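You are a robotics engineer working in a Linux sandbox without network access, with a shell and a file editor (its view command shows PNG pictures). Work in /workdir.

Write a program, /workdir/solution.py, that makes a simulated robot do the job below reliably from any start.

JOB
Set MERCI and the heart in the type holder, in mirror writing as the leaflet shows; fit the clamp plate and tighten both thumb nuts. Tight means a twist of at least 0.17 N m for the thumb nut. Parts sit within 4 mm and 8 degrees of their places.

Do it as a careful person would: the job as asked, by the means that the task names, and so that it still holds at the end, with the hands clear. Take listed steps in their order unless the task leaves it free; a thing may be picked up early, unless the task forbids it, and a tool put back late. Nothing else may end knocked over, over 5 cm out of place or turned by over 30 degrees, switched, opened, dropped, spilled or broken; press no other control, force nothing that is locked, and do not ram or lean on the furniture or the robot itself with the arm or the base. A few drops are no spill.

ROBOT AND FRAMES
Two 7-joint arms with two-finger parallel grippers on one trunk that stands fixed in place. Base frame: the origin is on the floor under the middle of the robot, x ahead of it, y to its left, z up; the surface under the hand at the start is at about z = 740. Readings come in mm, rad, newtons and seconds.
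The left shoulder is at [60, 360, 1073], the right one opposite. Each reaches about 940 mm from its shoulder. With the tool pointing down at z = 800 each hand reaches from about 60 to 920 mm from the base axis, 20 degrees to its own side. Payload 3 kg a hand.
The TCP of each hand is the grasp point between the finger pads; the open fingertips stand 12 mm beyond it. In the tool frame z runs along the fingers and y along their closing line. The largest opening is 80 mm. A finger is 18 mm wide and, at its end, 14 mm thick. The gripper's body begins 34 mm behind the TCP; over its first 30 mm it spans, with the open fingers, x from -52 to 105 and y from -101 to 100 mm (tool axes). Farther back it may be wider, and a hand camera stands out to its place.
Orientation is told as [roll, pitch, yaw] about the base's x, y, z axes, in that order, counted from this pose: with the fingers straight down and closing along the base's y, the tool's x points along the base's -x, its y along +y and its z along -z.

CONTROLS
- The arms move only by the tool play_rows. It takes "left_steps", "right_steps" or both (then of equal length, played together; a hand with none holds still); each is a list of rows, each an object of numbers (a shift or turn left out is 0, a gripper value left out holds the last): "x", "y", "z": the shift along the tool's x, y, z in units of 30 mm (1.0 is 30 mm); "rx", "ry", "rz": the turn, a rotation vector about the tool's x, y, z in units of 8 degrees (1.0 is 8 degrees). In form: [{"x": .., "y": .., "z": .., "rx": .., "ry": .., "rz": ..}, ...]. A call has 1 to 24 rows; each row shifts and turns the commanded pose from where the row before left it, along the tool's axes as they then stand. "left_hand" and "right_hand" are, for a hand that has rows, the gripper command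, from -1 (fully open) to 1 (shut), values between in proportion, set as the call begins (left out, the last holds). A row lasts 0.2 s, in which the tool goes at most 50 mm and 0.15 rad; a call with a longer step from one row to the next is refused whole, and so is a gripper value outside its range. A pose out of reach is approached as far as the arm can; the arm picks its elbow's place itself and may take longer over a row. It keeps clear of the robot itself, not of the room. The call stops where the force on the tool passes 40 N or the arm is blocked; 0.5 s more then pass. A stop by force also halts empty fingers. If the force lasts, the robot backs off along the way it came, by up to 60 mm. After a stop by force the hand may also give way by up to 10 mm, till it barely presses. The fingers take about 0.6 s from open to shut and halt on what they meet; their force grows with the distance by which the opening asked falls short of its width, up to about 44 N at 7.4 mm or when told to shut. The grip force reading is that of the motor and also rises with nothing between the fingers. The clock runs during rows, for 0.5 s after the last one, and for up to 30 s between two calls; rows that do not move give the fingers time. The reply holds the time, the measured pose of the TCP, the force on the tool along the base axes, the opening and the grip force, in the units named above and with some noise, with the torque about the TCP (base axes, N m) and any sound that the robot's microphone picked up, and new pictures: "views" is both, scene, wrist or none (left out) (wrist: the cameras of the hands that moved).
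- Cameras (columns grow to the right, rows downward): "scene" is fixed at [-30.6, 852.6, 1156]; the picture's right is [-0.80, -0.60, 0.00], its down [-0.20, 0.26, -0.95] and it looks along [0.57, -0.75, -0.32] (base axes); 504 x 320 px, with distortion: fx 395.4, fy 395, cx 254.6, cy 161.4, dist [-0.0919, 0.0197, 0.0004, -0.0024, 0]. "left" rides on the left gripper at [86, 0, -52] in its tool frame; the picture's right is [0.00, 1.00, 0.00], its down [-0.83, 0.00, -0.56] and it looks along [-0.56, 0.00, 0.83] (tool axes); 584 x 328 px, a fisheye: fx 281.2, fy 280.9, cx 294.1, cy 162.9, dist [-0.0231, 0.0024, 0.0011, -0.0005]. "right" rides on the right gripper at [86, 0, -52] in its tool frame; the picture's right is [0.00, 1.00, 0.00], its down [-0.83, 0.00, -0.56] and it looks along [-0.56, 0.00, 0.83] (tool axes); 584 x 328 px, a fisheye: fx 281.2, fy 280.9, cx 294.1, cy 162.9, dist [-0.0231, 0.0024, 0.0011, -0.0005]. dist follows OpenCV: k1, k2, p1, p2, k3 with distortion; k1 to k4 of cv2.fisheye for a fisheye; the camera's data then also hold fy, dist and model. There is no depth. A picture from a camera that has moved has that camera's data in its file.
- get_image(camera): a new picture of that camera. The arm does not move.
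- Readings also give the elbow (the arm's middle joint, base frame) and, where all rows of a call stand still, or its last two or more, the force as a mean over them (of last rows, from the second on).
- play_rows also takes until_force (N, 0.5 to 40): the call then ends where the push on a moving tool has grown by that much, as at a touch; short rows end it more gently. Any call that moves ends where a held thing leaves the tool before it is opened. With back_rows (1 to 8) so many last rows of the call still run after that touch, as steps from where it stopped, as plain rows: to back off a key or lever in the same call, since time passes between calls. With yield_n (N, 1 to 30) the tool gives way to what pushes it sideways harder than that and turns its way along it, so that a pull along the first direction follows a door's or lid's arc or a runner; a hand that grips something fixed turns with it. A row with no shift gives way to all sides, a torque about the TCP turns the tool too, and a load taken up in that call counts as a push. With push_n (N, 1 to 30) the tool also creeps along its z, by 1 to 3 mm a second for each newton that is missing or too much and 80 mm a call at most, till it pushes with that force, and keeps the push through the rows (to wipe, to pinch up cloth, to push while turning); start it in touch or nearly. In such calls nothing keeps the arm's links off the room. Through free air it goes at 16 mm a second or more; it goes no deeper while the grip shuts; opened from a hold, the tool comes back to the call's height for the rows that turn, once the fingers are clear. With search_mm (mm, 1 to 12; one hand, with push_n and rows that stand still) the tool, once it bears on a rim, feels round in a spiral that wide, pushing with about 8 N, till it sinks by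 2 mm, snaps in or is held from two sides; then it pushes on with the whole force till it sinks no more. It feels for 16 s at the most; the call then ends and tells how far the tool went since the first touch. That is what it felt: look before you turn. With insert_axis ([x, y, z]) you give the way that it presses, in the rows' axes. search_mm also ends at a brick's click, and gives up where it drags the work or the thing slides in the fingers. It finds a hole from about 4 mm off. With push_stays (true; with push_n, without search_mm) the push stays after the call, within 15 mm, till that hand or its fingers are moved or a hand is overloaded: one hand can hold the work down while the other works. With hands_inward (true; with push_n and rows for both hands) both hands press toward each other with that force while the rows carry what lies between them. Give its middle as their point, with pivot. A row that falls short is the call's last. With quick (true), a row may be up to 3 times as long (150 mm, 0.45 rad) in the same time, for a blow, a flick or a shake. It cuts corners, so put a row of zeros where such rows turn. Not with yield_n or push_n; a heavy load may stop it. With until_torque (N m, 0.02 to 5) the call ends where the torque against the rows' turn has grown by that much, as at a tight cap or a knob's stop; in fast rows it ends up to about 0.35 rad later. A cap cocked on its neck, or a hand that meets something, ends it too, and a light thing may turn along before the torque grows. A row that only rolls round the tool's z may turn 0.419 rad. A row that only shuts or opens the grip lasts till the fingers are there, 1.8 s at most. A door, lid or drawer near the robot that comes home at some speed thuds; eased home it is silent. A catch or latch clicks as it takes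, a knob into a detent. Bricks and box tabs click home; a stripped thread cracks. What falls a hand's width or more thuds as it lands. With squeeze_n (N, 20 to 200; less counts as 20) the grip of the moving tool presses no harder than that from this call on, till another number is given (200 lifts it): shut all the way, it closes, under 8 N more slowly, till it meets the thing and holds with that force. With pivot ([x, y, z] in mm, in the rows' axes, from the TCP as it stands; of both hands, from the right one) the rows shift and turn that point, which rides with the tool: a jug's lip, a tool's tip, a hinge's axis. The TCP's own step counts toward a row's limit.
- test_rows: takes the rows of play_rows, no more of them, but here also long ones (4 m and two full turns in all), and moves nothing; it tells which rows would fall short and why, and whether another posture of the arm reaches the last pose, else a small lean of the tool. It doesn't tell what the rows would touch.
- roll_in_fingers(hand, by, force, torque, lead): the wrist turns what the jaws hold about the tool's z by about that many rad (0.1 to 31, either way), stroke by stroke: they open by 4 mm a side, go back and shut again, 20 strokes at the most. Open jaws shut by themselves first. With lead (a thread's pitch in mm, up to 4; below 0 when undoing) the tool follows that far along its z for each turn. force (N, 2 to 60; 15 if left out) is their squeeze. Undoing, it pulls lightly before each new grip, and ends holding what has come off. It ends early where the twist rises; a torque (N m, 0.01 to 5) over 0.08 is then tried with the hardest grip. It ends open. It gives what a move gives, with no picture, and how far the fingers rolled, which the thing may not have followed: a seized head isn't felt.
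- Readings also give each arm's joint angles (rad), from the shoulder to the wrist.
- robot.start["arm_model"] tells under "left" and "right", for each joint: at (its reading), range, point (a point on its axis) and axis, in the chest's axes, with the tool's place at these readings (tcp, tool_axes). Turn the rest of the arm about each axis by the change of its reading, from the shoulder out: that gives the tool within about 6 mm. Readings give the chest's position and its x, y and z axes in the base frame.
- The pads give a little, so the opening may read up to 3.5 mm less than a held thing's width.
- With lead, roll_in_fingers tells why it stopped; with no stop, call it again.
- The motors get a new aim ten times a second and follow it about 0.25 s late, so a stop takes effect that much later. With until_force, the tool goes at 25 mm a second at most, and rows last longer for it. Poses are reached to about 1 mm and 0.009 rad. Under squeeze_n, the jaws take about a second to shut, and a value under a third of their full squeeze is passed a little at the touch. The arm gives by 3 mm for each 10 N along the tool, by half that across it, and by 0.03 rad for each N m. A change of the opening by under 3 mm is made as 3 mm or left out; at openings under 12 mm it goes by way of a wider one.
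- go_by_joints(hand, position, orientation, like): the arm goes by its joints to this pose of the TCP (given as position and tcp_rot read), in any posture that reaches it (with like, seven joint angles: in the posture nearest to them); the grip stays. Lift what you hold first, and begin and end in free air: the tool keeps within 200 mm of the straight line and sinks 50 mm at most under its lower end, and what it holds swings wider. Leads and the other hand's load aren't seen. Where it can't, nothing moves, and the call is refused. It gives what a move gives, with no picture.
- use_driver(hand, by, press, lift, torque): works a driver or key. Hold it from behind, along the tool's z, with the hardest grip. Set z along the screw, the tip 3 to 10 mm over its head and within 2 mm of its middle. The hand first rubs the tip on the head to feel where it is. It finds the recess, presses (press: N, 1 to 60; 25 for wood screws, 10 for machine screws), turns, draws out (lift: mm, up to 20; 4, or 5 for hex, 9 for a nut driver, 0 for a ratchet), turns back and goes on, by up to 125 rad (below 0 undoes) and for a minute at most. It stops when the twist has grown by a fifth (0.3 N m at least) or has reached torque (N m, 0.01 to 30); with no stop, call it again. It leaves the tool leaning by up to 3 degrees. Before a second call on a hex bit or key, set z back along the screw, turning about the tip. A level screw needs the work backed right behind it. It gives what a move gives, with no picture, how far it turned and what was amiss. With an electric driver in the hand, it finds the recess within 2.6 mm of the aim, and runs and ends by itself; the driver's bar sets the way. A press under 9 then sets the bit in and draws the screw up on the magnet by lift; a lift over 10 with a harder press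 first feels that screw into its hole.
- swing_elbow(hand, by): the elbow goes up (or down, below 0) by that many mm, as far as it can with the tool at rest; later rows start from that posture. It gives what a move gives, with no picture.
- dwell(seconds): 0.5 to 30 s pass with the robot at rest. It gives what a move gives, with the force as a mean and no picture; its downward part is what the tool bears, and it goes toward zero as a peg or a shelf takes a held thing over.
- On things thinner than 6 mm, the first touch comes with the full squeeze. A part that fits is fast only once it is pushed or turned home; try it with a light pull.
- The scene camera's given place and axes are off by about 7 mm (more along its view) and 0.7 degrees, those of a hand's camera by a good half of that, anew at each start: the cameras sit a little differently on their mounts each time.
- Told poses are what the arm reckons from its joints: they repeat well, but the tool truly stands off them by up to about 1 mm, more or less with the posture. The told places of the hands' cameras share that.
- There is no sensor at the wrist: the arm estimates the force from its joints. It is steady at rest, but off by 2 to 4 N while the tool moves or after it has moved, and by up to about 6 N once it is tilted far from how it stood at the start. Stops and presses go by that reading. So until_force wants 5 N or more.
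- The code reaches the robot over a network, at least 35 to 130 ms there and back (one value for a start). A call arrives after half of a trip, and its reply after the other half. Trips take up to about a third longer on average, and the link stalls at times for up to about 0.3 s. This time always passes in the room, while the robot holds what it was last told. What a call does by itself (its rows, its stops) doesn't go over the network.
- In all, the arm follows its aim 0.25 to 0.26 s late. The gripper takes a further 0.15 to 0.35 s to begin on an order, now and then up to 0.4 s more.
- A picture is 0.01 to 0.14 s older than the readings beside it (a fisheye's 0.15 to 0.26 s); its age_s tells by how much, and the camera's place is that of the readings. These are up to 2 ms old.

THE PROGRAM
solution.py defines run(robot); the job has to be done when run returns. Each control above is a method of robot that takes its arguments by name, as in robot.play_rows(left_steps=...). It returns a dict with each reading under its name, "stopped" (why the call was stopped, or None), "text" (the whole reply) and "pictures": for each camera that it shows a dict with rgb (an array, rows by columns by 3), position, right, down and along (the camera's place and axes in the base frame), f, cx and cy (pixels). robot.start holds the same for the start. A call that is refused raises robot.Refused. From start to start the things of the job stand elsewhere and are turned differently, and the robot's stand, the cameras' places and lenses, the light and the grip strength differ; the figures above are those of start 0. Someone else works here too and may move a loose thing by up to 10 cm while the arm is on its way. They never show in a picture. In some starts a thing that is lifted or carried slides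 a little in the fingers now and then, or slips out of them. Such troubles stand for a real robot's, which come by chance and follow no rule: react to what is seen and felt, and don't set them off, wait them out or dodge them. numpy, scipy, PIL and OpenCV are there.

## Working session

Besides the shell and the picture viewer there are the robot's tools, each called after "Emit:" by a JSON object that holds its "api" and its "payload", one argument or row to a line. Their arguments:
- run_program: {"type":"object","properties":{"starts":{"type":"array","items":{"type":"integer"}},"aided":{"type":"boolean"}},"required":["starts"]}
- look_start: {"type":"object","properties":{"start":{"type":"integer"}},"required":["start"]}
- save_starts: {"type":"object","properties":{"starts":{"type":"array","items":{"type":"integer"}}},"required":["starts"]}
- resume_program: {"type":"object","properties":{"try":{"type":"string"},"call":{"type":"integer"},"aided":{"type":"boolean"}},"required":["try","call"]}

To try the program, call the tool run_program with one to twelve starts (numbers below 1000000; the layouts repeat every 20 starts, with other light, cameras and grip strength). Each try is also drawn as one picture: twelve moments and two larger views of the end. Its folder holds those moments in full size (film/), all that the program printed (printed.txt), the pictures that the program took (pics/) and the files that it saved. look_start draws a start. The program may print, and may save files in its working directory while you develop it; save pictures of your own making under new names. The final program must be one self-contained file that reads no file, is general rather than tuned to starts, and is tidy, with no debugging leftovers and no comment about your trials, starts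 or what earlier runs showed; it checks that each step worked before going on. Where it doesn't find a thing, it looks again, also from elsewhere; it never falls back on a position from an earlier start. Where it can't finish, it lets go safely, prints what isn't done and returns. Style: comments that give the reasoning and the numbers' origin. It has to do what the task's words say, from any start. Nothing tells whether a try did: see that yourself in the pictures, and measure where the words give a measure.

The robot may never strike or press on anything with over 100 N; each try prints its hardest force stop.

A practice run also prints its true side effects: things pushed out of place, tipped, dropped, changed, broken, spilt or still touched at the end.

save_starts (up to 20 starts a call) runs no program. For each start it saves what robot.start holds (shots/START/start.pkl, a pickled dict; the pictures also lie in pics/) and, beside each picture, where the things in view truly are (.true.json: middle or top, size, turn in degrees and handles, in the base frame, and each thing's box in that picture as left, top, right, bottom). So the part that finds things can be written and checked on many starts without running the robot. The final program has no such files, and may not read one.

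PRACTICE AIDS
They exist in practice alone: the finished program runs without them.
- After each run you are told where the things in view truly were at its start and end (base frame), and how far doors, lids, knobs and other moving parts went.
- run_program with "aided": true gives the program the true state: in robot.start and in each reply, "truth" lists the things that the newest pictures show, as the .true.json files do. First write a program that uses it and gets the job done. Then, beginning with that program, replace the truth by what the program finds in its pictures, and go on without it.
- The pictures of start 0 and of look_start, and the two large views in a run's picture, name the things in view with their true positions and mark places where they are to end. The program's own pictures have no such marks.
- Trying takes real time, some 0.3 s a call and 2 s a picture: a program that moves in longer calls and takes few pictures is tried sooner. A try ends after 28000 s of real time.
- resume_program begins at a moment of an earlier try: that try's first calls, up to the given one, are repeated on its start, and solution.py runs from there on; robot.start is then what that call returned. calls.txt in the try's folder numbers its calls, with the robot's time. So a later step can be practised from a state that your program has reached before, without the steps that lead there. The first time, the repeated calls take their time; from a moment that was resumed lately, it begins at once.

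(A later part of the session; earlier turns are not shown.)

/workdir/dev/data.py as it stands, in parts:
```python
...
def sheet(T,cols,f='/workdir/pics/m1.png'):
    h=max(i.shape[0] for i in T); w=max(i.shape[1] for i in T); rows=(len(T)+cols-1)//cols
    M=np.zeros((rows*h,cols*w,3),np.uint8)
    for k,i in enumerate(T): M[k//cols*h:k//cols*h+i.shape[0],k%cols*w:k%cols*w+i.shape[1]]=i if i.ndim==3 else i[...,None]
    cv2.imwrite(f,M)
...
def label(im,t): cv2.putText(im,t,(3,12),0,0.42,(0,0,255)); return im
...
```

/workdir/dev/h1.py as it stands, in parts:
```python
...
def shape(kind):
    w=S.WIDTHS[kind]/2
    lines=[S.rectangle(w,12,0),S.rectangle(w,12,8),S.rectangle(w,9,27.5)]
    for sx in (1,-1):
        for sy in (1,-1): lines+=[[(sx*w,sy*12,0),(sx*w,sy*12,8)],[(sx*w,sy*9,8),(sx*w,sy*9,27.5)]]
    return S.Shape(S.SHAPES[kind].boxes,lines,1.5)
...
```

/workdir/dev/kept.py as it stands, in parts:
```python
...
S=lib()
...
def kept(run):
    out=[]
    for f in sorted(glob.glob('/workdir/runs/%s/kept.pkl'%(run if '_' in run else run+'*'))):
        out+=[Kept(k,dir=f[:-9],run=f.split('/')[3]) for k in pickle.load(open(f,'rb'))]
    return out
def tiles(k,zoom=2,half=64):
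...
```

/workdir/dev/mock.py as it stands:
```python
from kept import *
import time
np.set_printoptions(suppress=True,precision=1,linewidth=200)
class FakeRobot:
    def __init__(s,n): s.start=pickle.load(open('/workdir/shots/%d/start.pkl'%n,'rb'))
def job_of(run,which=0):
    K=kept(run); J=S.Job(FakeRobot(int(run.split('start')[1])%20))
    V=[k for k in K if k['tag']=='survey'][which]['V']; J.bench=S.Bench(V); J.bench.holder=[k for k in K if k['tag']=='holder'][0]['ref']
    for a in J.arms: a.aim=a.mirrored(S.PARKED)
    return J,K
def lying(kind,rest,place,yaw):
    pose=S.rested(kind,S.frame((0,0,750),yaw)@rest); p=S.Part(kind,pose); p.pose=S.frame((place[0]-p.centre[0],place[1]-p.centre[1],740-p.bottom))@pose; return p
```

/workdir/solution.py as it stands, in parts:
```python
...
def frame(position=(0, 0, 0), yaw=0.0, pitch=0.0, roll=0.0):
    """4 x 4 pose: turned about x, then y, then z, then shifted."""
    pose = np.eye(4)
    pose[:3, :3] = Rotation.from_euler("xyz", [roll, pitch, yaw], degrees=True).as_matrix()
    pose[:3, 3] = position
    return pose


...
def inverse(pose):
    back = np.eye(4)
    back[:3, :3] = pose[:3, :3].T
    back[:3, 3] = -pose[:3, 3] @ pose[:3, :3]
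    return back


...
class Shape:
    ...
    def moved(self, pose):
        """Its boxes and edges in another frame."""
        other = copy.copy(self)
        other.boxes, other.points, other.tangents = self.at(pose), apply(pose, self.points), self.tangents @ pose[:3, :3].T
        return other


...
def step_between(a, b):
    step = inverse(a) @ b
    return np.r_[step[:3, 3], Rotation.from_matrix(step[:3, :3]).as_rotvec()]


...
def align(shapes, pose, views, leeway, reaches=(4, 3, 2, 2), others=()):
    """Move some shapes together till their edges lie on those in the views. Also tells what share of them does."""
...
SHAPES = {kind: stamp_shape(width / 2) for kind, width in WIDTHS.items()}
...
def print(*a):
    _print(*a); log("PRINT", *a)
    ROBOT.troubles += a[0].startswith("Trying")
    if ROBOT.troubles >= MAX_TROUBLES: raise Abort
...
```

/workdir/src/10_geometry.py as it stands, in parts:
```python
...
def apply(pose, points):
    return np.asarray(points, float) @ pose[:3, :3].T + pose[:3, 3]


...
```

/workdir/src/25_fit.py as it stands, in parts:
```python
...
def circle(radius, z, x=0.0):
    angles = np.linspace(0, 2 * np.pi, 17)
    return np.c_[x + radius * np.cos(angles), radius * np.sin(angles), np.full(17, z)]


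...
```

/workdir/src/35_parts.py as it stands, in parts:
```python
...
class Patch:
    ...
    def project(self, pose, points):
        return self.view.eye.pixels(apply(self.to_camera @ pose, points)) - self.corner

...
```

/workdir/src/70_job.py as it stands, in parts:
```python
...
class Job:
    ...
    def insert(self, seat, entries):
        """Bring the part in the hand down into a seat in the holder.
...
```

```bash
cd /workdir && cat > dev/pick.py <<'EOF'
# pick.py run:tag:n ...  -> montage
from kept import *
T=[]
for a in sys.argv[1:]:
    run,tag,n=a.split(':'); b,s=run.split('_')
    T+=[t for k in kept('%s_start%s'%(b,s)) if k['tag']==tag and k['n']==int(n) for t in tiles(k)]
sheet(T,min(len(T),1300//max(t.shape[1] for t in T)))
EOF
python3 dev/pick.py 021_11:holder:226 021_19:holder:238 021_19:holder:221 021_3:holder:385
```

```text
(no output)
```

View /workdir/pics/m1.png

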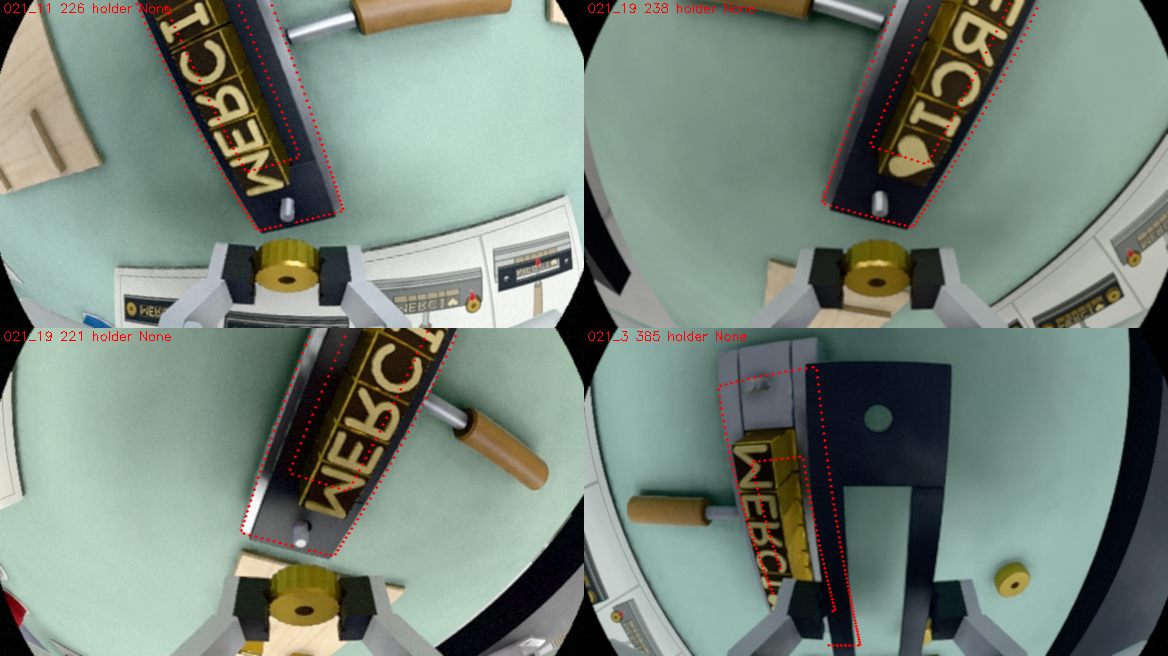

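```bash
cd /workdir && awk '$1>=290 && $1<=440' runs/021_start3/log.txt | cut -c1-200; echo; awk '$1>=100 && $1<=160' runs/021_start5/log.txt | cut -c1-200;  echo; awk '$1>=255 && $1<=275' runs/021_start15/log.txt | cut -c1-200
```

```text
 290   556 last look heart True 0.86 0.70 [-0.2 0.4 0.0 0.0 0.0 -4.1]
 293   562 grip 17.60 18.00 [0.1 0.5 0.3 0.0 -0.2 0.2]
 294   563    stopped: play_rows stopped in row 4 (left hand): the held thing left the tool; the commanded pose is now the measured one
 294   563 PRINT Trying to set the stamp heart: the left arm did not get where it was sent (stopped in row 4 (left hand): the held thing left the tool; the commanded pose is now the measured one).
 327   620 find holder 0.93 [426.2 -136.9 740.0] -93.80
 327   620 in place M 0.00 0.89 [-0.2 0.1 0.0 0.0 0.0 0.0]
 327   620 in place E 0.00 0.86 [-0.4 0.7 0.0 0.0 -0.0 -0.8]
 327   620 in place R 0.00 0.86 [-0.9 0.7 -0.0 0.0 0.0 0.0]
 327   620 in place C 0.00 0.88 [-1.0 0.5 -0.0 0.0 -0.0 -2.5]
 327   620 in place I 0.00 0.91 [-0.8 0.7 0.0 -0.0 0.0 0.8]
 327   620 in place heart 0.00 0.50 [3.3 1.4 0.0 -0.0 0.0 2.5]
 332   631    test: left_ left hand would fall short: row 2, 3, 4 (row 2: the arm would meet the robot's body; short by 6.0 mm and 0.035 rad; another posture of the arm reaches the last pose)
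 334   637 examine [259.0 61.0 750.0] heart True 0.81 0.92 [257.7 59.8 753.8] 117.54 0.00
 334   637 STEP set the stamp heart
 334   637 plan heart True left [258.6 58.0 771.0 -242.5 -10.0 -0.0] [428.7 -99.3 783.0 -93.8 -10.0 0.0] [-2.0 0.0 31.0]
 337   644 last look heart True 0.86 0.68 [-0.1 -0.2 -0.0 -0.0 -0.0 0.8]
 340   650 grip 17.60 18.00 [0.3 -0.0 0.5 0.1 0.0 0.1]
 342   653 hold heart 0.91 [-0.7 0.0 0.1 0.0 -0.0 -0.0] 17.60
 344   658 hold heart 0.81 [-0.1 0.0 0.1 -0.0 -0.0 -0.0] 17.60
 344   658 holder 0.98 [-0.6 0.6 -0.0 -0.0 -0.0 -0.0]
 347   665 press heart 29.00 -0.22 [-2.8 1.1 9.3] [-1.2 -1.0 -1.6]
 349   669 press heart 7.50 -0.02 [-0.3 0.6 -0.0] [0.1 -1.1 0.2]
 351   671 holder 0.98 [0.3 -0.9 -0.0 -0.0 0.0 -0.1]
 351   671 in place heart 0.00 0.84 [-1.2 0.5 -0.0 0.0 0.0 0.0]
 351   671 STEP fit the clamp plate
 351   671 plan plate True right [443.1 -373.8 768.5 -62.0 10.0 -0.0] [426.5 -136.9 774.0 86.1 10.0 -0.0] [0.5 -0.0 14.5]
 356   682 last look plate True 0.97 0.00 [-0.2 0.7 -0.0 0.0 -0.0 0.1]
 359   689 grip 39.40 40.00 [-1.1 0.6 -0.5 0.1 -0.1 -0.3]
 361   691 hold plate 0.85 [0.1 0.0 0.0 -0.0 -0.4 0.1] 39.40
 363   697 hold plate 0.73 [0.5 -0.2 0.0 0.0 -2.3 0.0] 39.40
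 363   697 holder 0.85 [0.5 -0.5 -0.0 -0.0 0.0 0.2]
 366   702 press plate 21.50 0.15 [0.3 -0.1 17.7] [0.6 -0.4 -1.0]
 368   706 press plate 15.50 3.85 [0.1 -0.0 3.9] [1.9 -0.9 1.9]
 369   721 search None ['the right tool went since the first touch: [-3.1, -9.1, -0.6]', 'chest position: [0.1, 0.1, 1073.0]', 'chest axes: [[1.0, 0.0, 0.0], [0.0, 1.0, -0.0001], [0.0, 0.0001, 1.0]]']
 370   722 press plate 15.50 3.45 [9.4 -2.5 3.5] [4.6 1.6 -0.7]
 373   727 hold plate 0.76 [0.9 -0.0 0.0 -0.0 -3.6 0.2] 39.40
 373   727 holder 0.71 [-5.2 -3.1 -0.0 -0.0 0.0 -0.6]
 376   732 press plate 21.50 4.58 [1.5 -1.3 22.1] [1.1 -0.9 1.0]
 377   749 search None ['the right tool went since the first touch: [1.8, -4.3, -2.4]', 'chest position: [0.0, -0.0, 1073.0]', 'chest axes: [[1.0, 0.0, 0.0001], [0.0, 1.0, 0.0], [-0.0001, 0.0, 1.0]]']
 378   750 press plate 21.50 1.78 [5.5 1.2 19.3] [0.5 -1.7 4.0]
 380   753 press plate 15.50 19.18 [-0.6 0.9 19.2] [1.6 -2.0 0.0]
 381   770 search None ['the right tool went since the first touch: [1.2, -3.5, -0.5]', 'chest position: [0.0, -0.0, 1073.0]', 'chest axes: [[1.0, 0.0, 0.0001], [0.0, 1.0, 0.0], [-0.0001, 0.0, 1.0]]']
 382   772 press plate 15.50 18.68 [2.5 2.9 18.7] [1.2 -1.7 2.3]
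 385   776 hold plate 0.70 [-0.3 0.2 0.0 -0.0 2.8 0.0] 39.40
 385   776 holder 0.27 [1.4 -4.0 -0.0 -0.0 -0.0 5.0]
 385   776 PRINT Trying to fit the clamp plate: the holder is not where it was.
 421   839 find holder 0.94 [424.6 -146.4 740.0] -93.22
 421   839 in place M 0.00 0.95 [-1.0 -0.7 -0.0 0.0 0.0 0.0]
 421   839 in place E 0.00 0.95 [-2.4 -0.4 -0.0 0.0 0.0 0.0]
 421   839 in place R 0.00 0.95 [-2.6 -0.2 0.0 -0.0 0.0 -0.8]
 421   839 in place C 0.00 0.95 [-2.8 0.0 0.0 0.0 -0.0 0.8]
 421   839 in place I 0.00 0.97 [-2.6 0.2 0.0 0.0 0.0 0.0]
 421   839 in place heart 0.00 0.97 [-0.8 0.6 0.0 0.0 0.0 0.0]
 421   839 in place plate 0.20 0.00 [-0.6 -1.3 -0.0 -0.0 -0.0 -0.7]
 427   862 plate 0.79 [444.5 -377.2 754.3] 1.47
 427   862 STEP fit the clamp plate
 427   862 plan plate True right [444.6 -377.1 767.0 117.9 0.0 0.0] [424.6 -146.4 772.5 86.8 0.0 0.0] [0.0 0.0 13.0]
 430   866 last look plate True 0.79 0.00 [-0.3 0.3 -0.0 -0.0 -0.0 -0.0]
 433   872 grip 39.40 40.00 [0.2 0.2 0.5 0.0 -0.1 -0.2]
 435   875 hold plate 0.84 [-0.1 -0.1 0.0 0.0 -0.5 0.0] 39.40
 437   879 hold plate 0.77 [-0.0 0.2 0.0 -0.0 0.1 -0.2] 39.40
 437   879 holder 0.95 [0.7 -0.7 -0.0 -0.0 0.0 -0.1]
 440   884 press plate 21.50 0.03 [0.1 0.2 17.5] [1.1 -0.3 -0.7]

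 101   180 press M 7.50 -0.39 [0.3 -0.1 -0.4] [-2.9 -1.8 3.0]
 105   185 holder 0.81 [2.5 -0.0 -0.0 0.0 -0.0 0.1]
 105   185 in place M 0.00 0.84 [-1.0 0.3 0.0 0.0 0.0 0.0]
 105   185 STEP set the stamp E
 105   185 plan E True right [658.7 5.6 767.1 76.1 3.3 19.6] [650.0 -190.2 776.5 176.9 -0.0 0.0] [-4.5 0.0 24.5]
 107   189 last look E True 0.85 0.87 [0.6 -0.2 -0.1 -0.0 -0.0 0.0]
 110   195 grip 17.70 18.00 [1.0 0.6 0.6 -0.1 0.2 -0.2]
 112   198 hold E 0.62 [-0.1 -0.1 0.0 -0.0 -0.0 0.0] 17.70
 114   202 hold E 0.50 [0.1 -0.1 0.0 -0.0 -0.0 0.0] 17.70
 114   202 holder 0.94 [-1.3 -0.1 -0.0 -0.0 0.0 0.6]
 117   207 press E 29.00 0.07 [0.4 -0.1 9.6] [1.2 -2.1 0.9]
 119   210 press E 7.50 0.77 [0.4 0.3 0.8] [-0.2 -0.8 5.5]
 123   216 holder 0.81 [-1.2 0.1 -0.0 -0.0 0.0 -0.5]
 123   216 in place E 0.00 0.64 [-0.8 0.1 0.0 0.0 0.0 -0.8]
 123   216 PRINT Trying to set the stamp E: the E does not sit right.
 155   269 find holder 0.80 [635.7 -190.1 740.0] -2.99
 155   269 in place M 0.00 0.93 [-0.4 -0.1 -0.0 0.0 0.0 0.0]
 155   269 in place E 0.00 0.93 [-1.0 -0.3 0.0 0.0 0.0 -0.0]
 155   269 in place R 0.00 0.14 [-2.2 0.8 0.0 -0.0 0.0 -4.1]
 159   282 examine [640.0 -188.0 767.0] L False 0.00 0.37 [662.1 -199.5 730.6] 89.44 0.00
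 159   282 STEP set the stamp R
 159   282 plan R True right [510.1 -91.4 766.5 77.4 -0.0 -0.0] [636.2 -190.2 778.5 -3.0 -0.0 -0.0] [-3.5 0.0 26.5]

 257   487 grip 23.10 24.00 [-0.8 -2.0 -0.8 -0.3 0.2 0.1]
 259   490 hold nut 0.74 [-0.7 -0.0 0.0 -0.0 0.0 0.0] 23.10
 261   494 hold nut 0.79 [0.4 -0.0 0.0 -0.0 0.0 0.0] 23.10
 261   494 holder 0.78 [-1.8 -1.4 -0.0 -0.0 -0.0 0.2]
 264   498 press nut 4.00 3.90 [0.1 -0.3 3.9] [-0.6 1.0 3.2]
 265   511 search None ['the right tool went since the first touch: [-7.1, -9.2, -4.3]', 'chest position: [0.1, -0.0, 1073.1]', 'chest axes: [[1.0, 0.0, 0.0], [0.0, 1.0, -0.0001], [0.0, 0.0001, 1.0]]'
 266   512 press nut 4.00 -0.20 [-11.1 3.3 -0.2] [2.6 5.2 9.7]
 268   515 holder 0.75 [-0.9 2.8 -0.0 -0.0 -0.0 2.8]
 268   515 in place nut 2 0.73 0.00 [0.0 0.3 5.1 0.0 0.0 0.0]
 268   515 STEP tighten thumb nut 1
 270   517 holder 0.90 [1.7 0.1 -0.0 -0.0 0.0 -0.3]
 270   517 in place nut 1 0.79 0.00 [0.1 -0.3 7.2 0.0 0.0 0.0]
 272   521 PRINT Trying to tighten thumb nut 1: the fingers met something on their way to a nut.
```

```bash
cd /workdir && python3 dev/pick.py 021_15:holder:261 021_15:holder:270 021_3:hold:361 021_3:hold:363 021_3:hold:373 021_3:hold:385
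```

```text
(no output)
```

View /workdir/pics/m1.png

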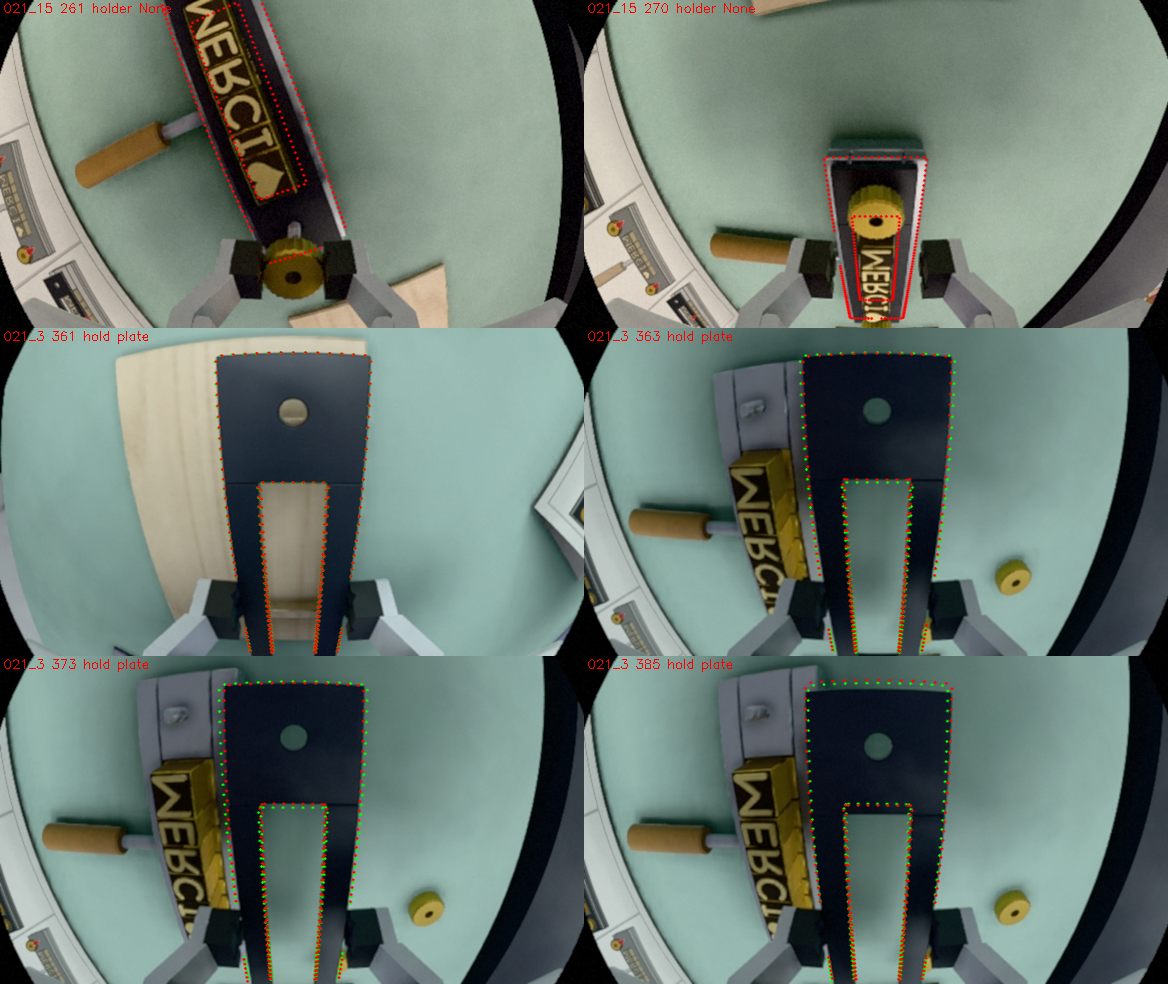

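```bash
cd /workdir && python3 dev/pick.py 021_3:hold:90 021_3:hold:92 021_3:hold:162 021_3:hold:164 021_8:hold:146 021_8:hold:148 021_0:hold:241 021_0:hold:243 021_8:hold:112 021_12:hold:172 021_5:hold:112 021_5:hold:114 021_5:hold:457 021_5:hold:459 021_11:hold:224 021_19:hold:238 021_5:hold:425 021_5:place:123 021_15:hold:259 021_5:last:204
```

```text
(no output)
```

View /workdir/pics/m1.png

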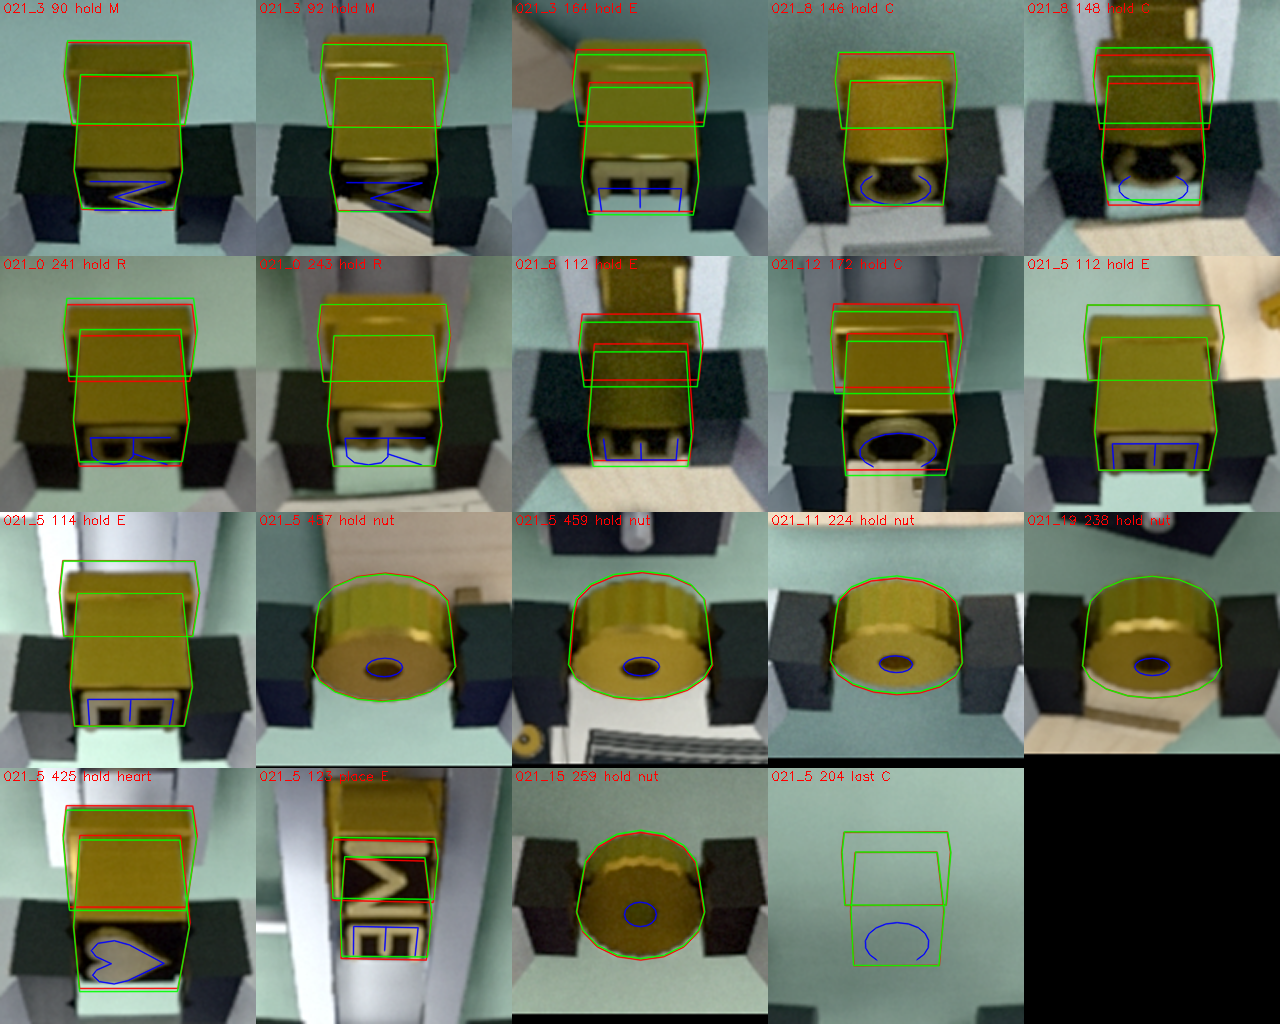

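```bash
cd /workdir && cat > dev/t32.py <<'EOF'
from mock import *
Kk=np.r_[1,1,1,57.3,57.3,57.3]
for k in kept('021'):
    if k['tag']!='hold': continue
    v=k['V'][0]; tool=v.tool; shape=S.SHAPES[k['kind']].moved(S.inverse(tool)@k['ref'])
    pl=k['kind']=='plate'
    out=[]
    p,s=S.align([shape],tool,[v],np.array([1.5,0.3,0.1,1e-3,*((0.05,0.02) if pl else (1e-3,1e-3))])); d=S.step_between(tool,p)*Kk; out.append('%.2f x%5.1f z%5.1f r%5.1f'%(s,d[0],d[2],d[4]))
    s0=s
    p,s=max((S.align([shape],tool@S.frame((0,0,z)),[v],np.array([1.5,0.3,1.5,1e-3,*((0.05,0.02) if pl else (1e-3,1e-3))]),(6,4,3,2,2)) for z in (0,2,4)),key=lambda f:f[1]); d=S.step_between(tool,p)*Kk; out.append('%.2f x%5.1f z%5.1f r%5.1f'%(s,d[0],d[2],d[4]))
    p,s=max((S.align([shape],tool@S.frame((0,0,z)),[v],np.array([1.5,0.3,1.5,1e-3,0.05,0.02 if pl else 1e-3]),(6,4,3,2,2)) for z in (0,2,4)),key=lambda f:f[1]); d=S.step_between(tool,p)*Kk; out.append('%.2f x%5.1f z%5.1f r%5.1f'%(s,d[0],d[2],d[4]))
    print(k['run'][9:],k['n'],k['kind'],' | '.join(out))
EOF
python3 dev/t32.py > /tmp/t32.txt; wc -l /tmp/t32.txt; grep plate /tmp/t32.txt; grep -v -E "plate|nut" /tmp/t32.txt | awk '$4<0.66' ; grep -v -E "plate|nut" /tmp/t32.txt | awk '$4>=0.66' | shuf -n 14 --random-source=solution.py;  grep nut /tmp/t32.txt | head -14
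```

```text
200 /tmp/t32.txt
11 207 plate 0.86 x  0.3 z  0.0 r -0.8 | 0.86 x  0.3 z  0.1 r -0.8 | 0.86 x  0.3 z  0.1 r -0.8
11 209 plate 0.85 x  0.0 z  0.0 r  0.1 | 0.84 x  0.0 z  0.1 r  0.1 | 0.84 x  0.0 z  0.1 r  0.1
12 230 plate 0.75 x  0.3 z  0.1 r -0.5 | 0.86 x -2.1 z  0.8 r  0.2 | 0.86 x -2.1 z  0.8 r  0.2
12 232 plate 0.75 x  0.1 z  0.1 r  0.2 | 0.86 x -2.5 z  0.8 r  0.8 | 0.86 x -2.5 z  0.8 r  0.8
15 226 plate 0.88 x -0.8 z  0.0 r -0.4 | 0.88 x -0.9 z  0.1 r -0.4 | 0.88 x -0.9 z  0.1 r -0.4
15 228 plate 0.85 x -0.0 z  0.0 r  0.1 | 0.85 x -0.1 z  0.1 r  0.1 | 0.85 x -0.1 z  0.1 r  0.1
19 202 plate 0.84 x  0.3 z  0.2 r -0.8 | 0.83 x  0.1 z  0.7 r -0.4 | 0.83 x  0.1 z  0.7 r -0.4
19 204 plate 0.87 x  0.1 z  0.1 r  0.5 | 0.87 x -0.1 z  0.3 r  0.5 | 0.87 x -0.1 z  0.3 r  0.5
3 361 plate 0.85 x  0.1 z  0.0 r -0.4 | 0.81 x -0.0 z  0.3 r -0.1 | 0.81 x -0.0 z  0.3 r -0.1
3 363 plate 0.73 x  0.5 z  0.0 r -2.3 | 0.89 x -0.8 z  3.1 r  0.5 | 0.89 x -0.8 z  3.1 r  0.5
3 373 plate 0.76 x  0.9 z  0.0 r -3.6 | 0.89 x -0.4 z  2.8 r -1.2 | 0.89 x -0.4 z  2.8 r -1.2
3 385 plate 0.70 x -0.3 z  0.0 r  2.8 | 0.87 x -2.7 z -0.8 r  2.8 | 0.87 x -2.7 z -0.8 r  2.8
3 435 plate 0.84 x -0.1 z  0.0 r -0.5 | 0.83 x -0.1 z  0.1 r -0.5 | 0.83 x -0.1 z  0.1 r -0.5
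3 437 plate 0.77 x -0.0 z  0.0 r  0.1 | 0.76 x -0.1 z  0.1 r  0.1 | 0.76 x -0.1 z  0.1 r  0.1
5 440 plate 0.86 x  0.1 z  0.2 r -0.2 | 0.83 x -0.2 z  0.7 r  0.2 | 0.83 x -0.2 z  0.7 r  0.2
5 442 plate 0.63 x -0.1 z  0.1 r  0.1 | 0.65 x -0.3 z  0.6 r  0.3 | 0.65 x -0.3 z  0.6 r  0.3
8 251 plate 0.65 x -0.4 z  0.0 r -2.0 | 0.88 x -1.0 z  2.4 r  0.2 | 0.88 x -1.0 z  2.4 r  0.2
8 253 plate 0.59 x  0.0 z  0.0 r -0.3 | 0.80 x -0.6 z  2.4 r  2.1 | 0.80 x -0.6 z  2.4 r  2.1
0 169 E 0.63 x  0.1 z  0.0 r -0.0 | 0.85 x -1.7 z  1.7 r -0.0 | 0.93 x  2.3 z -0.9 r -3.4
0 243 R 0.31 x -0.2 z  0.0 r -0.0 | 0.92 x -1.8 z  4.7 r -0.0 | 0.90 x -1.3 z  4.5 r -1.0
12 172 C 0.53 x  2.0 z  0.0 r -0.0 | 0.93 x -1.7 z  4.2 r -0.0 | 0.94 x -1.4 z  3.9 r -0.5
13 118 E 0.62 x  0.2 z  0.0 r -0.0 | 0.60 x -1.4 z  1.4 r -0.0 | 0.69 x  0.1 z  0.4 r -1.5
13 310 I 0.61 x  0.9 z  0.0 r  0.0 | 0.86 x -2.9 z  2.0 r -0.0 | 0.86 x -3.0 z  2.0 r -0.1
19 144 C 0.63 x -0.0 z  0.1 r -0.0 | 0.91 x -2.2 z  2.2 r -0.0 | 0.90 x -1.9 z  1.9 r -0.6
19 185 heart 0.62 x  0.0 z  0.1 r -0.0 | 0.85 x -2.1 z  2.1 r  0.0 | 0.86 x -2.4 z  2.4 r  0.4
3 92 M 0.35 x  0.3 z  0.0 r -0.0 | 0.86 x -0.8 z  3.7 r  0.0 | 0.89 x -1.7 z  4.4 r  1.0
3 164 E 0.43 x  1.4 z  0.0 r -0.0 | 0.88 x -0.1 z  3.9 r  0.0 | 0.94 x  1.0 z  3.3 r -2.7
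5 112 E 0.62 x -0.1 z  0.0 r -0.0 | 0.97 x -4.3 z  1.9 r -0.0 | 0.95 x -2.2 z  0.8 r -4.3
5 114 E 0.50 x  0.1 z  0.0 r -0.0 | 0.80 x -4.4 z  2.0 r -0.0 | 0.88 x -2.4 z  0.9 r -4.3
5 425 heart 0.57 x  1.1 z  0.1 r -0.0 | 0.82 x -1.3 z  2.6 r  0.0 | 0.82 x -1.6 z  2.7 r  0.8
8 112 E 0.53 x  2.4 z  0.0 r -0.0 | 0.66 x -0.4 z  1.9 r -0.0 | 0.64 x  0.3 z  1.5 r -1.0
8 148 C 0.31 x -2.2 z  0.0 r -0.0 | 0.85 x -1.2 z  4.0 r  0.0 | 0.82 x -1.4 z  4.1 r  0.3
12 132 E 0.93 x  0.1 z  0.0 r -0.0 | 0.94 x -0.4 z  0.4 r -0.0 | 0.94 x -0.4 z  0.4 r -0.1
19 142 C 0.67 x -1.0 z  0.1 r -0.0 | 0.94 x -3.2 z  2.4 r -0.0 | 0.96 x -2.6 z  1.9 r -1.3
17 138 M 0.92 x -0.6 z  0.0 r  0.0 | 0.93 x -0.9 z  0.4 r  0.0 | 0.96 x -0.4 z  0.5 r -2.0
15 175 C 0.85 x -0.1 z  0.1 r -0.0 | 0.93 x -1.2 z  1.0 r -0.0 | 0.93 x -1.1 z  0.9 r -0.2
0 336 C 0.82 x -0.7 z  0.1 r -0.0 | 1.00 x -2.1 z  1.4 r -0.0 | 0.99 x -1.5 z  1.1 r -1.0
11 135 R 0.75 x  0.1 z  0.0 r -0.0 | 0.72 x -0.1 z  0.1 r -0.0 | 0.75 x  0.1 z  0.0 r -0.4
12 130 E 0.94 x -0.2 z  0.1 r -0.0 | 1.00 x -1.0 z  0.7 r -0.0 | 1.00 x -0.6 z  0.4 r -0.4
13 432 I 0.72 x  0.2 z  0.0 r  0.0 | 0.83 x -0.5 z  0.7 r  0.0 | 0.93 x -1.6 z  2.3 r -3.4
19 90 M 0.83 x -0.1 z  0.1 r  0.0 | 0.92 x -1.9 z  1.8 r -0.0 | 0.97 x -1.2 z  1.4 r -0.8
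8 146 C 0.83 x -0.5 z  0.0 r -0.0 | 0.94 x -1.7 z  1.2 r  0.0 | 0.94 x -2.1 z  1.4 r  0.5
19 124 R 0.77 x -0.1 z  0.1 r -0.0 | 0.91 x -1.7 z  1.6 r -0.0 | 0.93 x -1.4 z  1.4 r -0.4
11 192 heart 0.97 x  0.0 z  0.1 r -0.0 | 0.98 x -1.1 z  1.1 r  0.0 | 0.99 x -1.4 z  1.3 r  0.4
0 167 E 0.76 x  0.6 z  0.0 r -0.0 | 0.78 x -1.0 z  1.4 r -0.0 | 0.87 x  1.0 z  0.3 r -2.0
5 423 heart 0.71 x -0.4 z  0.1 r -0.0 | 0.84 x -1.8 z  1.4 r  0.0 | 0.84 x -2.2 z  1.6 r  0.8
11 224 nut 0.52 x -0.7 z  0.0 r  0.0 | 0.81 x -3.7 z  3.0 r  0.0 | 0.96 x -2.2 z  1.0 r  5.5
11 226 nut 0.55 x -0.3 z  0.0 r  0.0 | 0.80 x -3.4 z  3.1 r  0.0 | 0.99 x -1.7 z  1.0 r  5.5
12 251 nut 0.69 x -1.2 z  0.0 r  0.0 | 0.98 x -3.6 z  2.1 r  0.0 | 0.97 x -2.8 z  1.4 r  2.0
12 253 nut 0.77 x  0.1 z  0.0 r  0.0 | 0.92 x -1.7 z  1.6 r  0.0 | 0.95 x -0.8 z  0.8 r  2.1
12 268 nut 0.80 x -0.4 z  0.0 r  0.0 | 0.89 x -2.1 z  1.4 r  0.0 | 0.93 x -1.3 z  0.8 r  2.1
12 270 nut 0.67 x  0.3 z  0.1 r  0.0 | 0.82 x -1.4 z  1.4 r  0.0 | 0.83 x -0.3 z  0.4 r  2.8
15 243 nut 0.88 x -0.7 z  0.1 r  0.0 | 0.90 x -2.3 z  1.4 r  0.0 | 0.90 x -1.8 z  0.9 r  1.6
15 245 nut 0.84 x  0.0 z  0.0 r  0.0 | 0.84 x -0.5 z  0.5 r  0.0 | 0.90 x -0.8 z  1.2 r -3.8
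15 259 nut 0.74 x -0.7 z  0.0 r  0.0 | 0.88 x -2.4 z  1.4 r  0.0 | 0.97 x -2.0 z  0.6 r  3.1
15 261 nut 0.79 x  0.4 z  0.0 r  0.0 | 0.85 x -1.2 z  1.2 r  0.0 | 0.96 x -0.8 z  0.2 r  3.5
19 219 nut 0.73 x -0.7 z  0.1 r  0.0 | 1.00 x -2.8 z  1.8 r  0.0 | 1.00 x -2.1 z  1.2 r  1.6
19 221 nut 0.60 x  0.0 z  0.1 r  0.0 | 0.86 x -2.1 z  1.9 r  0.0 | 0.87 x -1.3 z  1.2 r  2.2
19 236 nut 0.57 x -0.2 z  0.0 r -0.0 | 0.98 x -3.5 z  2.8 r  0.0 | 0.98 x -2.7 z  2.2 r  1.9
19 238 nut 0.59 x -0.0 z  0.0 r -0.0 | 0.97 x -3.4 z  2.8 r  0.0 | 0.98 x -2.6 z  2.2 r  1.9
```

```bash
cd /workdir && grep -H -E " search " runs/021*/log.txt | cut -c1-130; grep -H -E " press nut " runs/021*/log.txt | cut -c1-130; grep -H -E " press (plate|heart) " runs/021*/log.txt | cut -c1-130 | awk '$7>1.2'; python3 - <<'EOF'
import sys; sys.path.insert(0,'/workdir/dev')
from kept import *
k=[k for k in kept('021_start15') if k['tag']=='holder'][-1]
print([t for t in k['views'][0]['truth'] if 'holder' in t['name']])
EOF
```

```text
runs/021_start12/log.txt: 178   396 search None ['the left tool went since the first touch: [0.3, 1.8, -0.5]', 'chest position: [-
runs/021_start12/log.txt: 236   509 search stopped in row 3 (left hand): it sank and bears again, or is held from two sides; the c
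runs/021_start12/log.txt: 240   518 search stopped in row 3 (left hand): it sank and bears again, or is held from two sides; the c
runs/021_start12/log.txt: 274   596 search None ['the right tool went since the first touch: [-2.6, 0.2, -5.3]', 'chest position: 
runs/021_start15/log.txt: 249   473 search None ['the right tool went since the first touch: [-3.9, 0.0, -5.2]', 'chest position: 
runs/021_start15/log.txt: 265   511 search None ['the right tool went since the first touch: [-7.1, -9.2, -4.3]', 'chest position:
runs/021_start3/log.txt: 369   721 search None ['the right tool went since the first touch: [-3.1, -9.1, -0.6]', 'chest position: 
runs/021_start3/log.txt: 377   749 search None ['the right tool went since the first touch: [1.8, -4.3, -2.4]', 'chest position: [
runs/021_start3/log.txt: 381   770 search None ['the right tool went since the first touch: [1.2, -3.5, -0.5]', 'chest position: [
runs/021_start8/log.txt: 259   486 search None ['the right tool went since the first touch: [-3.0, 1.5, -2.0]', 'chest position: [
runs/021_start12/log.txt: 256   547 press nut 4.00 -0.28 [0.1 -0.2 -0.3] [-0.2 2.1 3.1]
runs/021_start12/log.txt: 273   579 press nut 4.00 6.20 [0.0 -0.2 6.2] [-0.9 1.3 0.4]
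runs/021_start12/log.txt: 275   597 press nut 4.00 1.00 [-0.3 2.5 1.0] [0.5 1.1 -0.4]
runs/021_start15/log.txt: 248   456 press nut 4.00 3.72 [-0.4 -0.4 3.7] [-0.5 0.8 2.4]
runs/021_start15/log.txt: 250   474 press nut 4.00 -1.58 [-0.6 4.0 -1.6] [3.0 6.1 6.1]
runs/021_start15/log.txt: 264   498 press nut 4.00 3.90 [0.1 -0.3 3.9] [-0.6 1.0 3.2]
runs/021_start15/log.txt: 266   512 press nut 4.00 -0.20 [-11.1 3.3 -0.2] [2.6 5.2 9.7]
runs/021_start19/log.txt: 224   401 press nut 4.00 -0.31 [0.9 0.2 -0.3] [-1.2 0.3 0.8]
runs/021_start19/log.txt: 296   531 press nut 4.00 -0.34 [-0.2 -0.1 -0.3] [-2.6 0.3 -1.2]
runs/021_start3/log.txt: 457   915 press nut 4.00 -0.63 [-0.1 -0.1 -0.6] [0.3 0.4 -2.6]
runs/021_start3/log.txt: 471   940 press nut 4.00 -0.39 [0.6 -0.1 -0.4] [1.2 0.0 2.3]
runs/021_start5/log.txt: 525   913 press nut 4.00 -0.16 [0.5 -0.2 -0.2] [-0.6 -2.6 0.7]
runs/021_start5/log.txt: 539   936 press nut 4.00 -0.32 [0.7 0.4 -0.3] [-0.2 -2.0 1.4]
runs/021_start8/log.txt: 275   512 press nut 4.00 -0.22 [0.0 0.2 -0.2] [-0.9 1.2 -0.6]
runs/021_start8/log.txt: 289   534 press nut 4.00 -0.50 [-0.3 -0.1 -0.5] [0.5 0.3 1.2]
runs/021_start12/log.txt: 235   505 press plate 21.50 3.37 [0.5 -0.3 20.9] [0.8 0.2 0.3]
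runs/021_start12/log.txt: 239   515 press plate 15.50 15.37 [0.6 -0.5 15.4] [0.1 0.3 -0.8]
runs/021_start3/log.txt: 368   706 press plate 15.50 3.85 [0.1 -0.0 3.9] [1.9 -0.9 1.9]
runs/021_start3/log.txt: 370   722 press plate 15.50 3.45 [9.4 -2.5 3.5] [4.6 1.6 -0.7]
runs/021_start3/log.txt: 376   732 press plate 21.50 4.58 [1.5 -1.3 22.1] [1.1 -0.9 1.0]
runs/021_start3/log.txt: 378   750 press plate 21.50 1.78 [5.5 1.2 19.3] [0.5 -1.7 4.0]
runs/021_start3/log.txt: 380   753 press plate 15.50 19.18 [-0.6 0.9 19.2] [1.6 -2.0 0.0]
runs/021_start3/log.txt: 382   772 press plate 15.50 18.68 [2.5 2.9 18.7] [1.2 -1.7 2.3]
runs/021_start5/log.txt: 430   730 press heart 7.50 1.34 [0.2 0.2 1.3] [1.5 -3.5 2.5]
runs/021_start8/log.txt: 258   469 press plate 15.50 2.01 [1.1 -0.2 2.0] [-0.2 -0.2 0.7]
[{'name': 'type holder', 'centre': [475.0, -25.0, 757.0], 'size': [172.0, 149.0, 35.0], 'yaw': -88.0, 'tilt': 0, 'foot_top_z': [740.0, 775.0]}]
```

```bash
cd /workdir && cat > dev/t33.py <<'EOF'
from mock import *
T=[]
for run in sys.argv[1].split(','):
  K=kept(run)
  for a,k in zip(K,K[1:]):
    if a['tag']=='hold' and a['kind']=='nut' and k['tag']=='holder' and a['n']==k['n']:
        v=k['V'][0]; H=k['ref']; tips=S.apply(H,[(x,0,35) for x in (68.5,-68.5)]); i=np.argmin(np.linalg.norm(tips-v.tool[:3,3],axis=1)); x=(68.5,-68.5)[i]
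        c=np.round(v.project(tips[i])); h=32; z=4
        im=cv2.getRectSubPix(np.ascontiguousarray(v.rgb[:,:,::-1]),(2*h+1,2*h+1),tuple(map(float,c))); im=cv2.resize(im,None,fx=z,fy=z,interpolation=cv2.INTER_CUBIC)
        for zz,col in ((35,(0,0,255)),(24.5,(0,255,0))):
            q=(v.project(S.apply(H,S.circle(3,zz,x)))-c+h+0.5)*z-0.5
            cv2.polylines(im,[np.int32(q*16)],True,col,1,cv2.LINE_AA,4)
        T.append(label(im,'%s %d'%(k['run'][9:],k['n'])))
sheet(T,5)
EOF
python3 dev/t33.py 021
```

```text
(no output)
```

View /workdir/pics/m1.png

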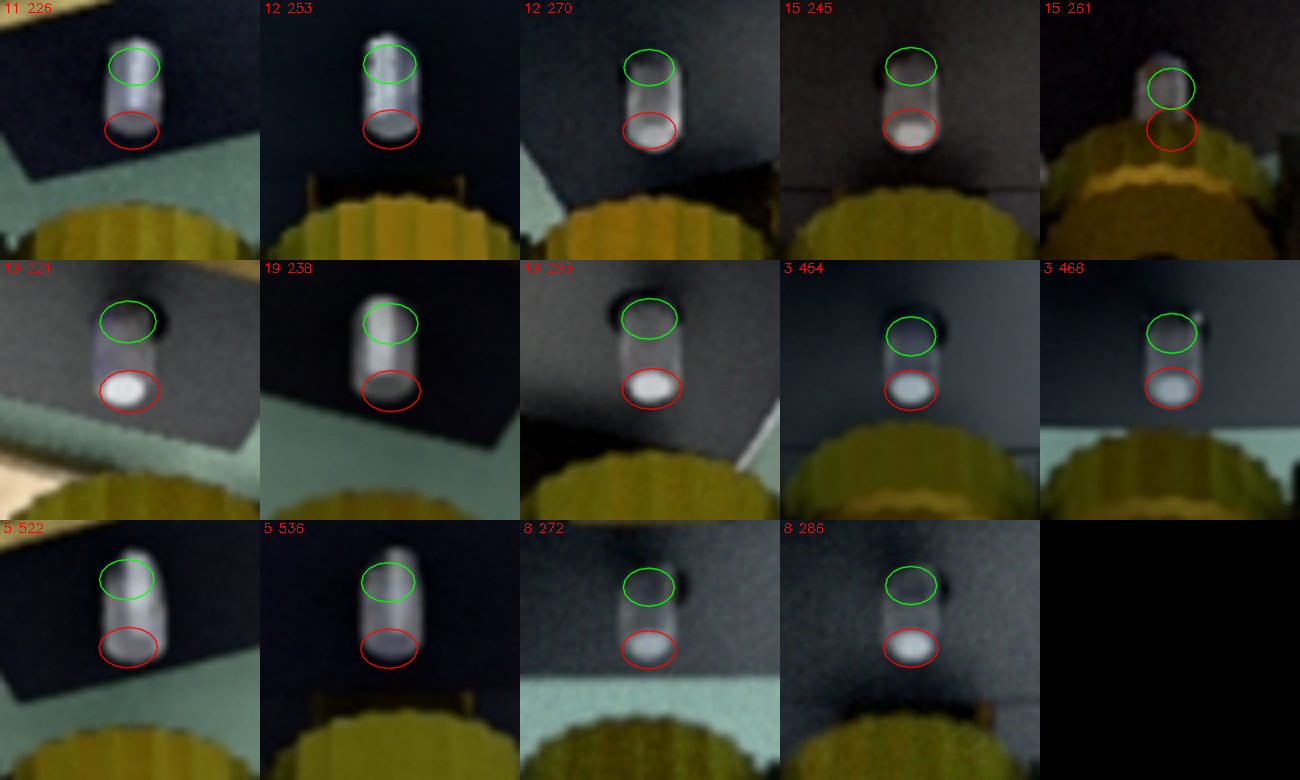

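```bash
cd /workdir && tail -5 runs/021_start9/log.txt | cut -c1-200; cat runs/021_start9/printed.txt | head; tail -3 runs/021_start9/calls.txt; ls runs/021_start9; grep -H "real time" runs/021*/log.txt | cut -c1-100; awk '$1>=25 && $1<=100' runs/021_start17/log.txt | cut -c1-170;  awk '$1>=240' runs/021_start17/log.txt | grep -v "in place" | cut -c1-170
```

```text
 101   196 examine [406.0 -278.0 750.0] nut True 0.87 0.97 [405.4 -281.8 745.5] 8.98 0.00
 101   196 STEP set the stamp M
 101   196 plan M True left [596.6 413.9 770.5 104.2 0.0 0.0] [450.4 111.0 782.5 3.7 -0.0 0.0] [-1.0 0.0 30.5]
 106   205 last look M True 0.85 0.84 [-1.3 -0.1 0.0 0.0 -0.0 0.8]
 109   210 grip 17.40 18.00 [0.3 -0.2 -0.7 -0.2 -0.2 -0.1]
109 210.3 s play_rows
110 211.7 s play_rows
111 212.7 s play_rows
calls.txt
film
film.png
log.txt
pics
printed.txt
solution.py
runs/021_start0/log.txt: 459   890 real time 1042.58 in calls 717.28
runs/021_start11/log.txt: 337   613 real time 784.00 in calls 519.10
runs/021_start12/log.txt: 532  1474 real time 1800.34 in calls 1534.17
runs/021_start13/log.txt: 583  1114 real time 1261.22 in calls 900.02
runs/021_start15/log.txt: 570  1472 real time 1891.60 in calls 1615.21
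runs/021_start17/log.txt: 346   654 real time 830.28 in calls 538.78
runs/021_start19/log.txt: 559  1435 real time 1838.71 in calls 1600.67
runs/021_start3/log.txt: 731  1853 real time 2176.04 in calls 2023.70
runs/021_start5/log.txt: 814  1893 real time 2223.22 in calls 1923.47
runs/021_start7/log.txt: 149   179 real time 408.20 in calls 160.37
runs/021_start8/log.txt: 549  1422 real time 1776.93 in calls 1508.62
  30    45 find holder 0.81 [398.1 69.0 740.0] -83.00
  30    45 in place M 0.00 0.42 [-1.6 -3.8 0.0 0.0 -0.0 -2.5]
  34    58 plate 0.90 [424.9 -171.7 753.6] 3.47
  38    64 examine [304.0 31.0 750.0] L False 0.00 0.18 [302.6 38.0 685.3] -87.81 0.00
  42    71 examine [436.0 193.0 750.0] R True 0.82 0.84 [437.1 199.1 753.8] -7.48 0.00
  55   104 examine [247.0 55.0 750.0] nut True 0.90 0.93 [243.9 58.7 745.5] -1.96 0.00
  59   116 examine [253.0 133.0 750.0] C True 0.76 0.86 [251.5 132.4 753.8] -37.32 0.00
  63   125 examine [436.0 307.0 750.0] L True 0.83 0.81 [435.7 309.4 759.8] -89.78 0.00
  70   143 examine [322.0 -170.0 750.0] nut True 0.89 0.87 [319.3 -165.5 751.5] -12.39 0.00
  78   162 examine [265.0 295.0 750.0] heart True 0.79 0.91 [260.9 299.8 753.8] -69.45 0.00
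  86   182 examine [376.0 358.0 750.0] A True 0.79 0.83 [373.1 361.5 759.8] -89.27 0.00
  90   189 examine [541.0 346.0 750.0] I True 0.71 0.79 [538.9 348.0 753.8] 10.48 0.00
  94   195 examine [541.0 415.0 750.0] E True 0.75 0.78 [541.2 416.9 753.8] 74.18 0.00
  94   195 PRINT Trying to set the stamp M: not all stamps and nuts were found.
 242   472 press heart 29.00 -0.45 [-2.4 -0.5 9.1] [-0.4 -1.1 -0.6]
 244   476 press heart 7.50 -0.25 [-0.1 0.1 -0.2] [-1.3 0.2 2.0]
 246   478 holder 0.90 [-0.1 0.1 -0.0 0.0 -0.0 -0.1]
 246   478 STEP fit the clamp plate
 246   478 plan plate True right [425.2 -170.9 769.7 125.6 -0.4 3.5] [398.6 67.6 773.5 97.2 0.0 -0.0] [0.0 0.0 14.0]
 249   484 last look plate False 0.56 0.00 [-0.5 -0.1 -0.0 0.0 0.0 -0.0]
 249   484 PRINT Trying to fit the clamp plate: the plate is not where it was.
 280   534 find holder 0.92 [398.4 66.5 740.0] -82.82
 284   551 plate 0.96 [424.8 -171.8 752.4] 0.48
 284   551 STEP fit the clamp plate
 284   551 PRINT Trying to fit the clamp plate: no hand can take the plate.
 315   601 find holder 0.92 [398.6 65.8 740.0] -82.92
 315   601 STEP fit the clamp plate
 315   601 PRINT Trying to fit the clamp plate: no hand can take the plate.
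 346   654 find holder 0.94 [398.5 66.6 740.0] -82.77
 346   654 STEP fit the clamp plate
 346   654 PRINT Trying to fit the clamp plate: no hand can take the plate.
 346   654 real time 830.28 in calls 538.78
```

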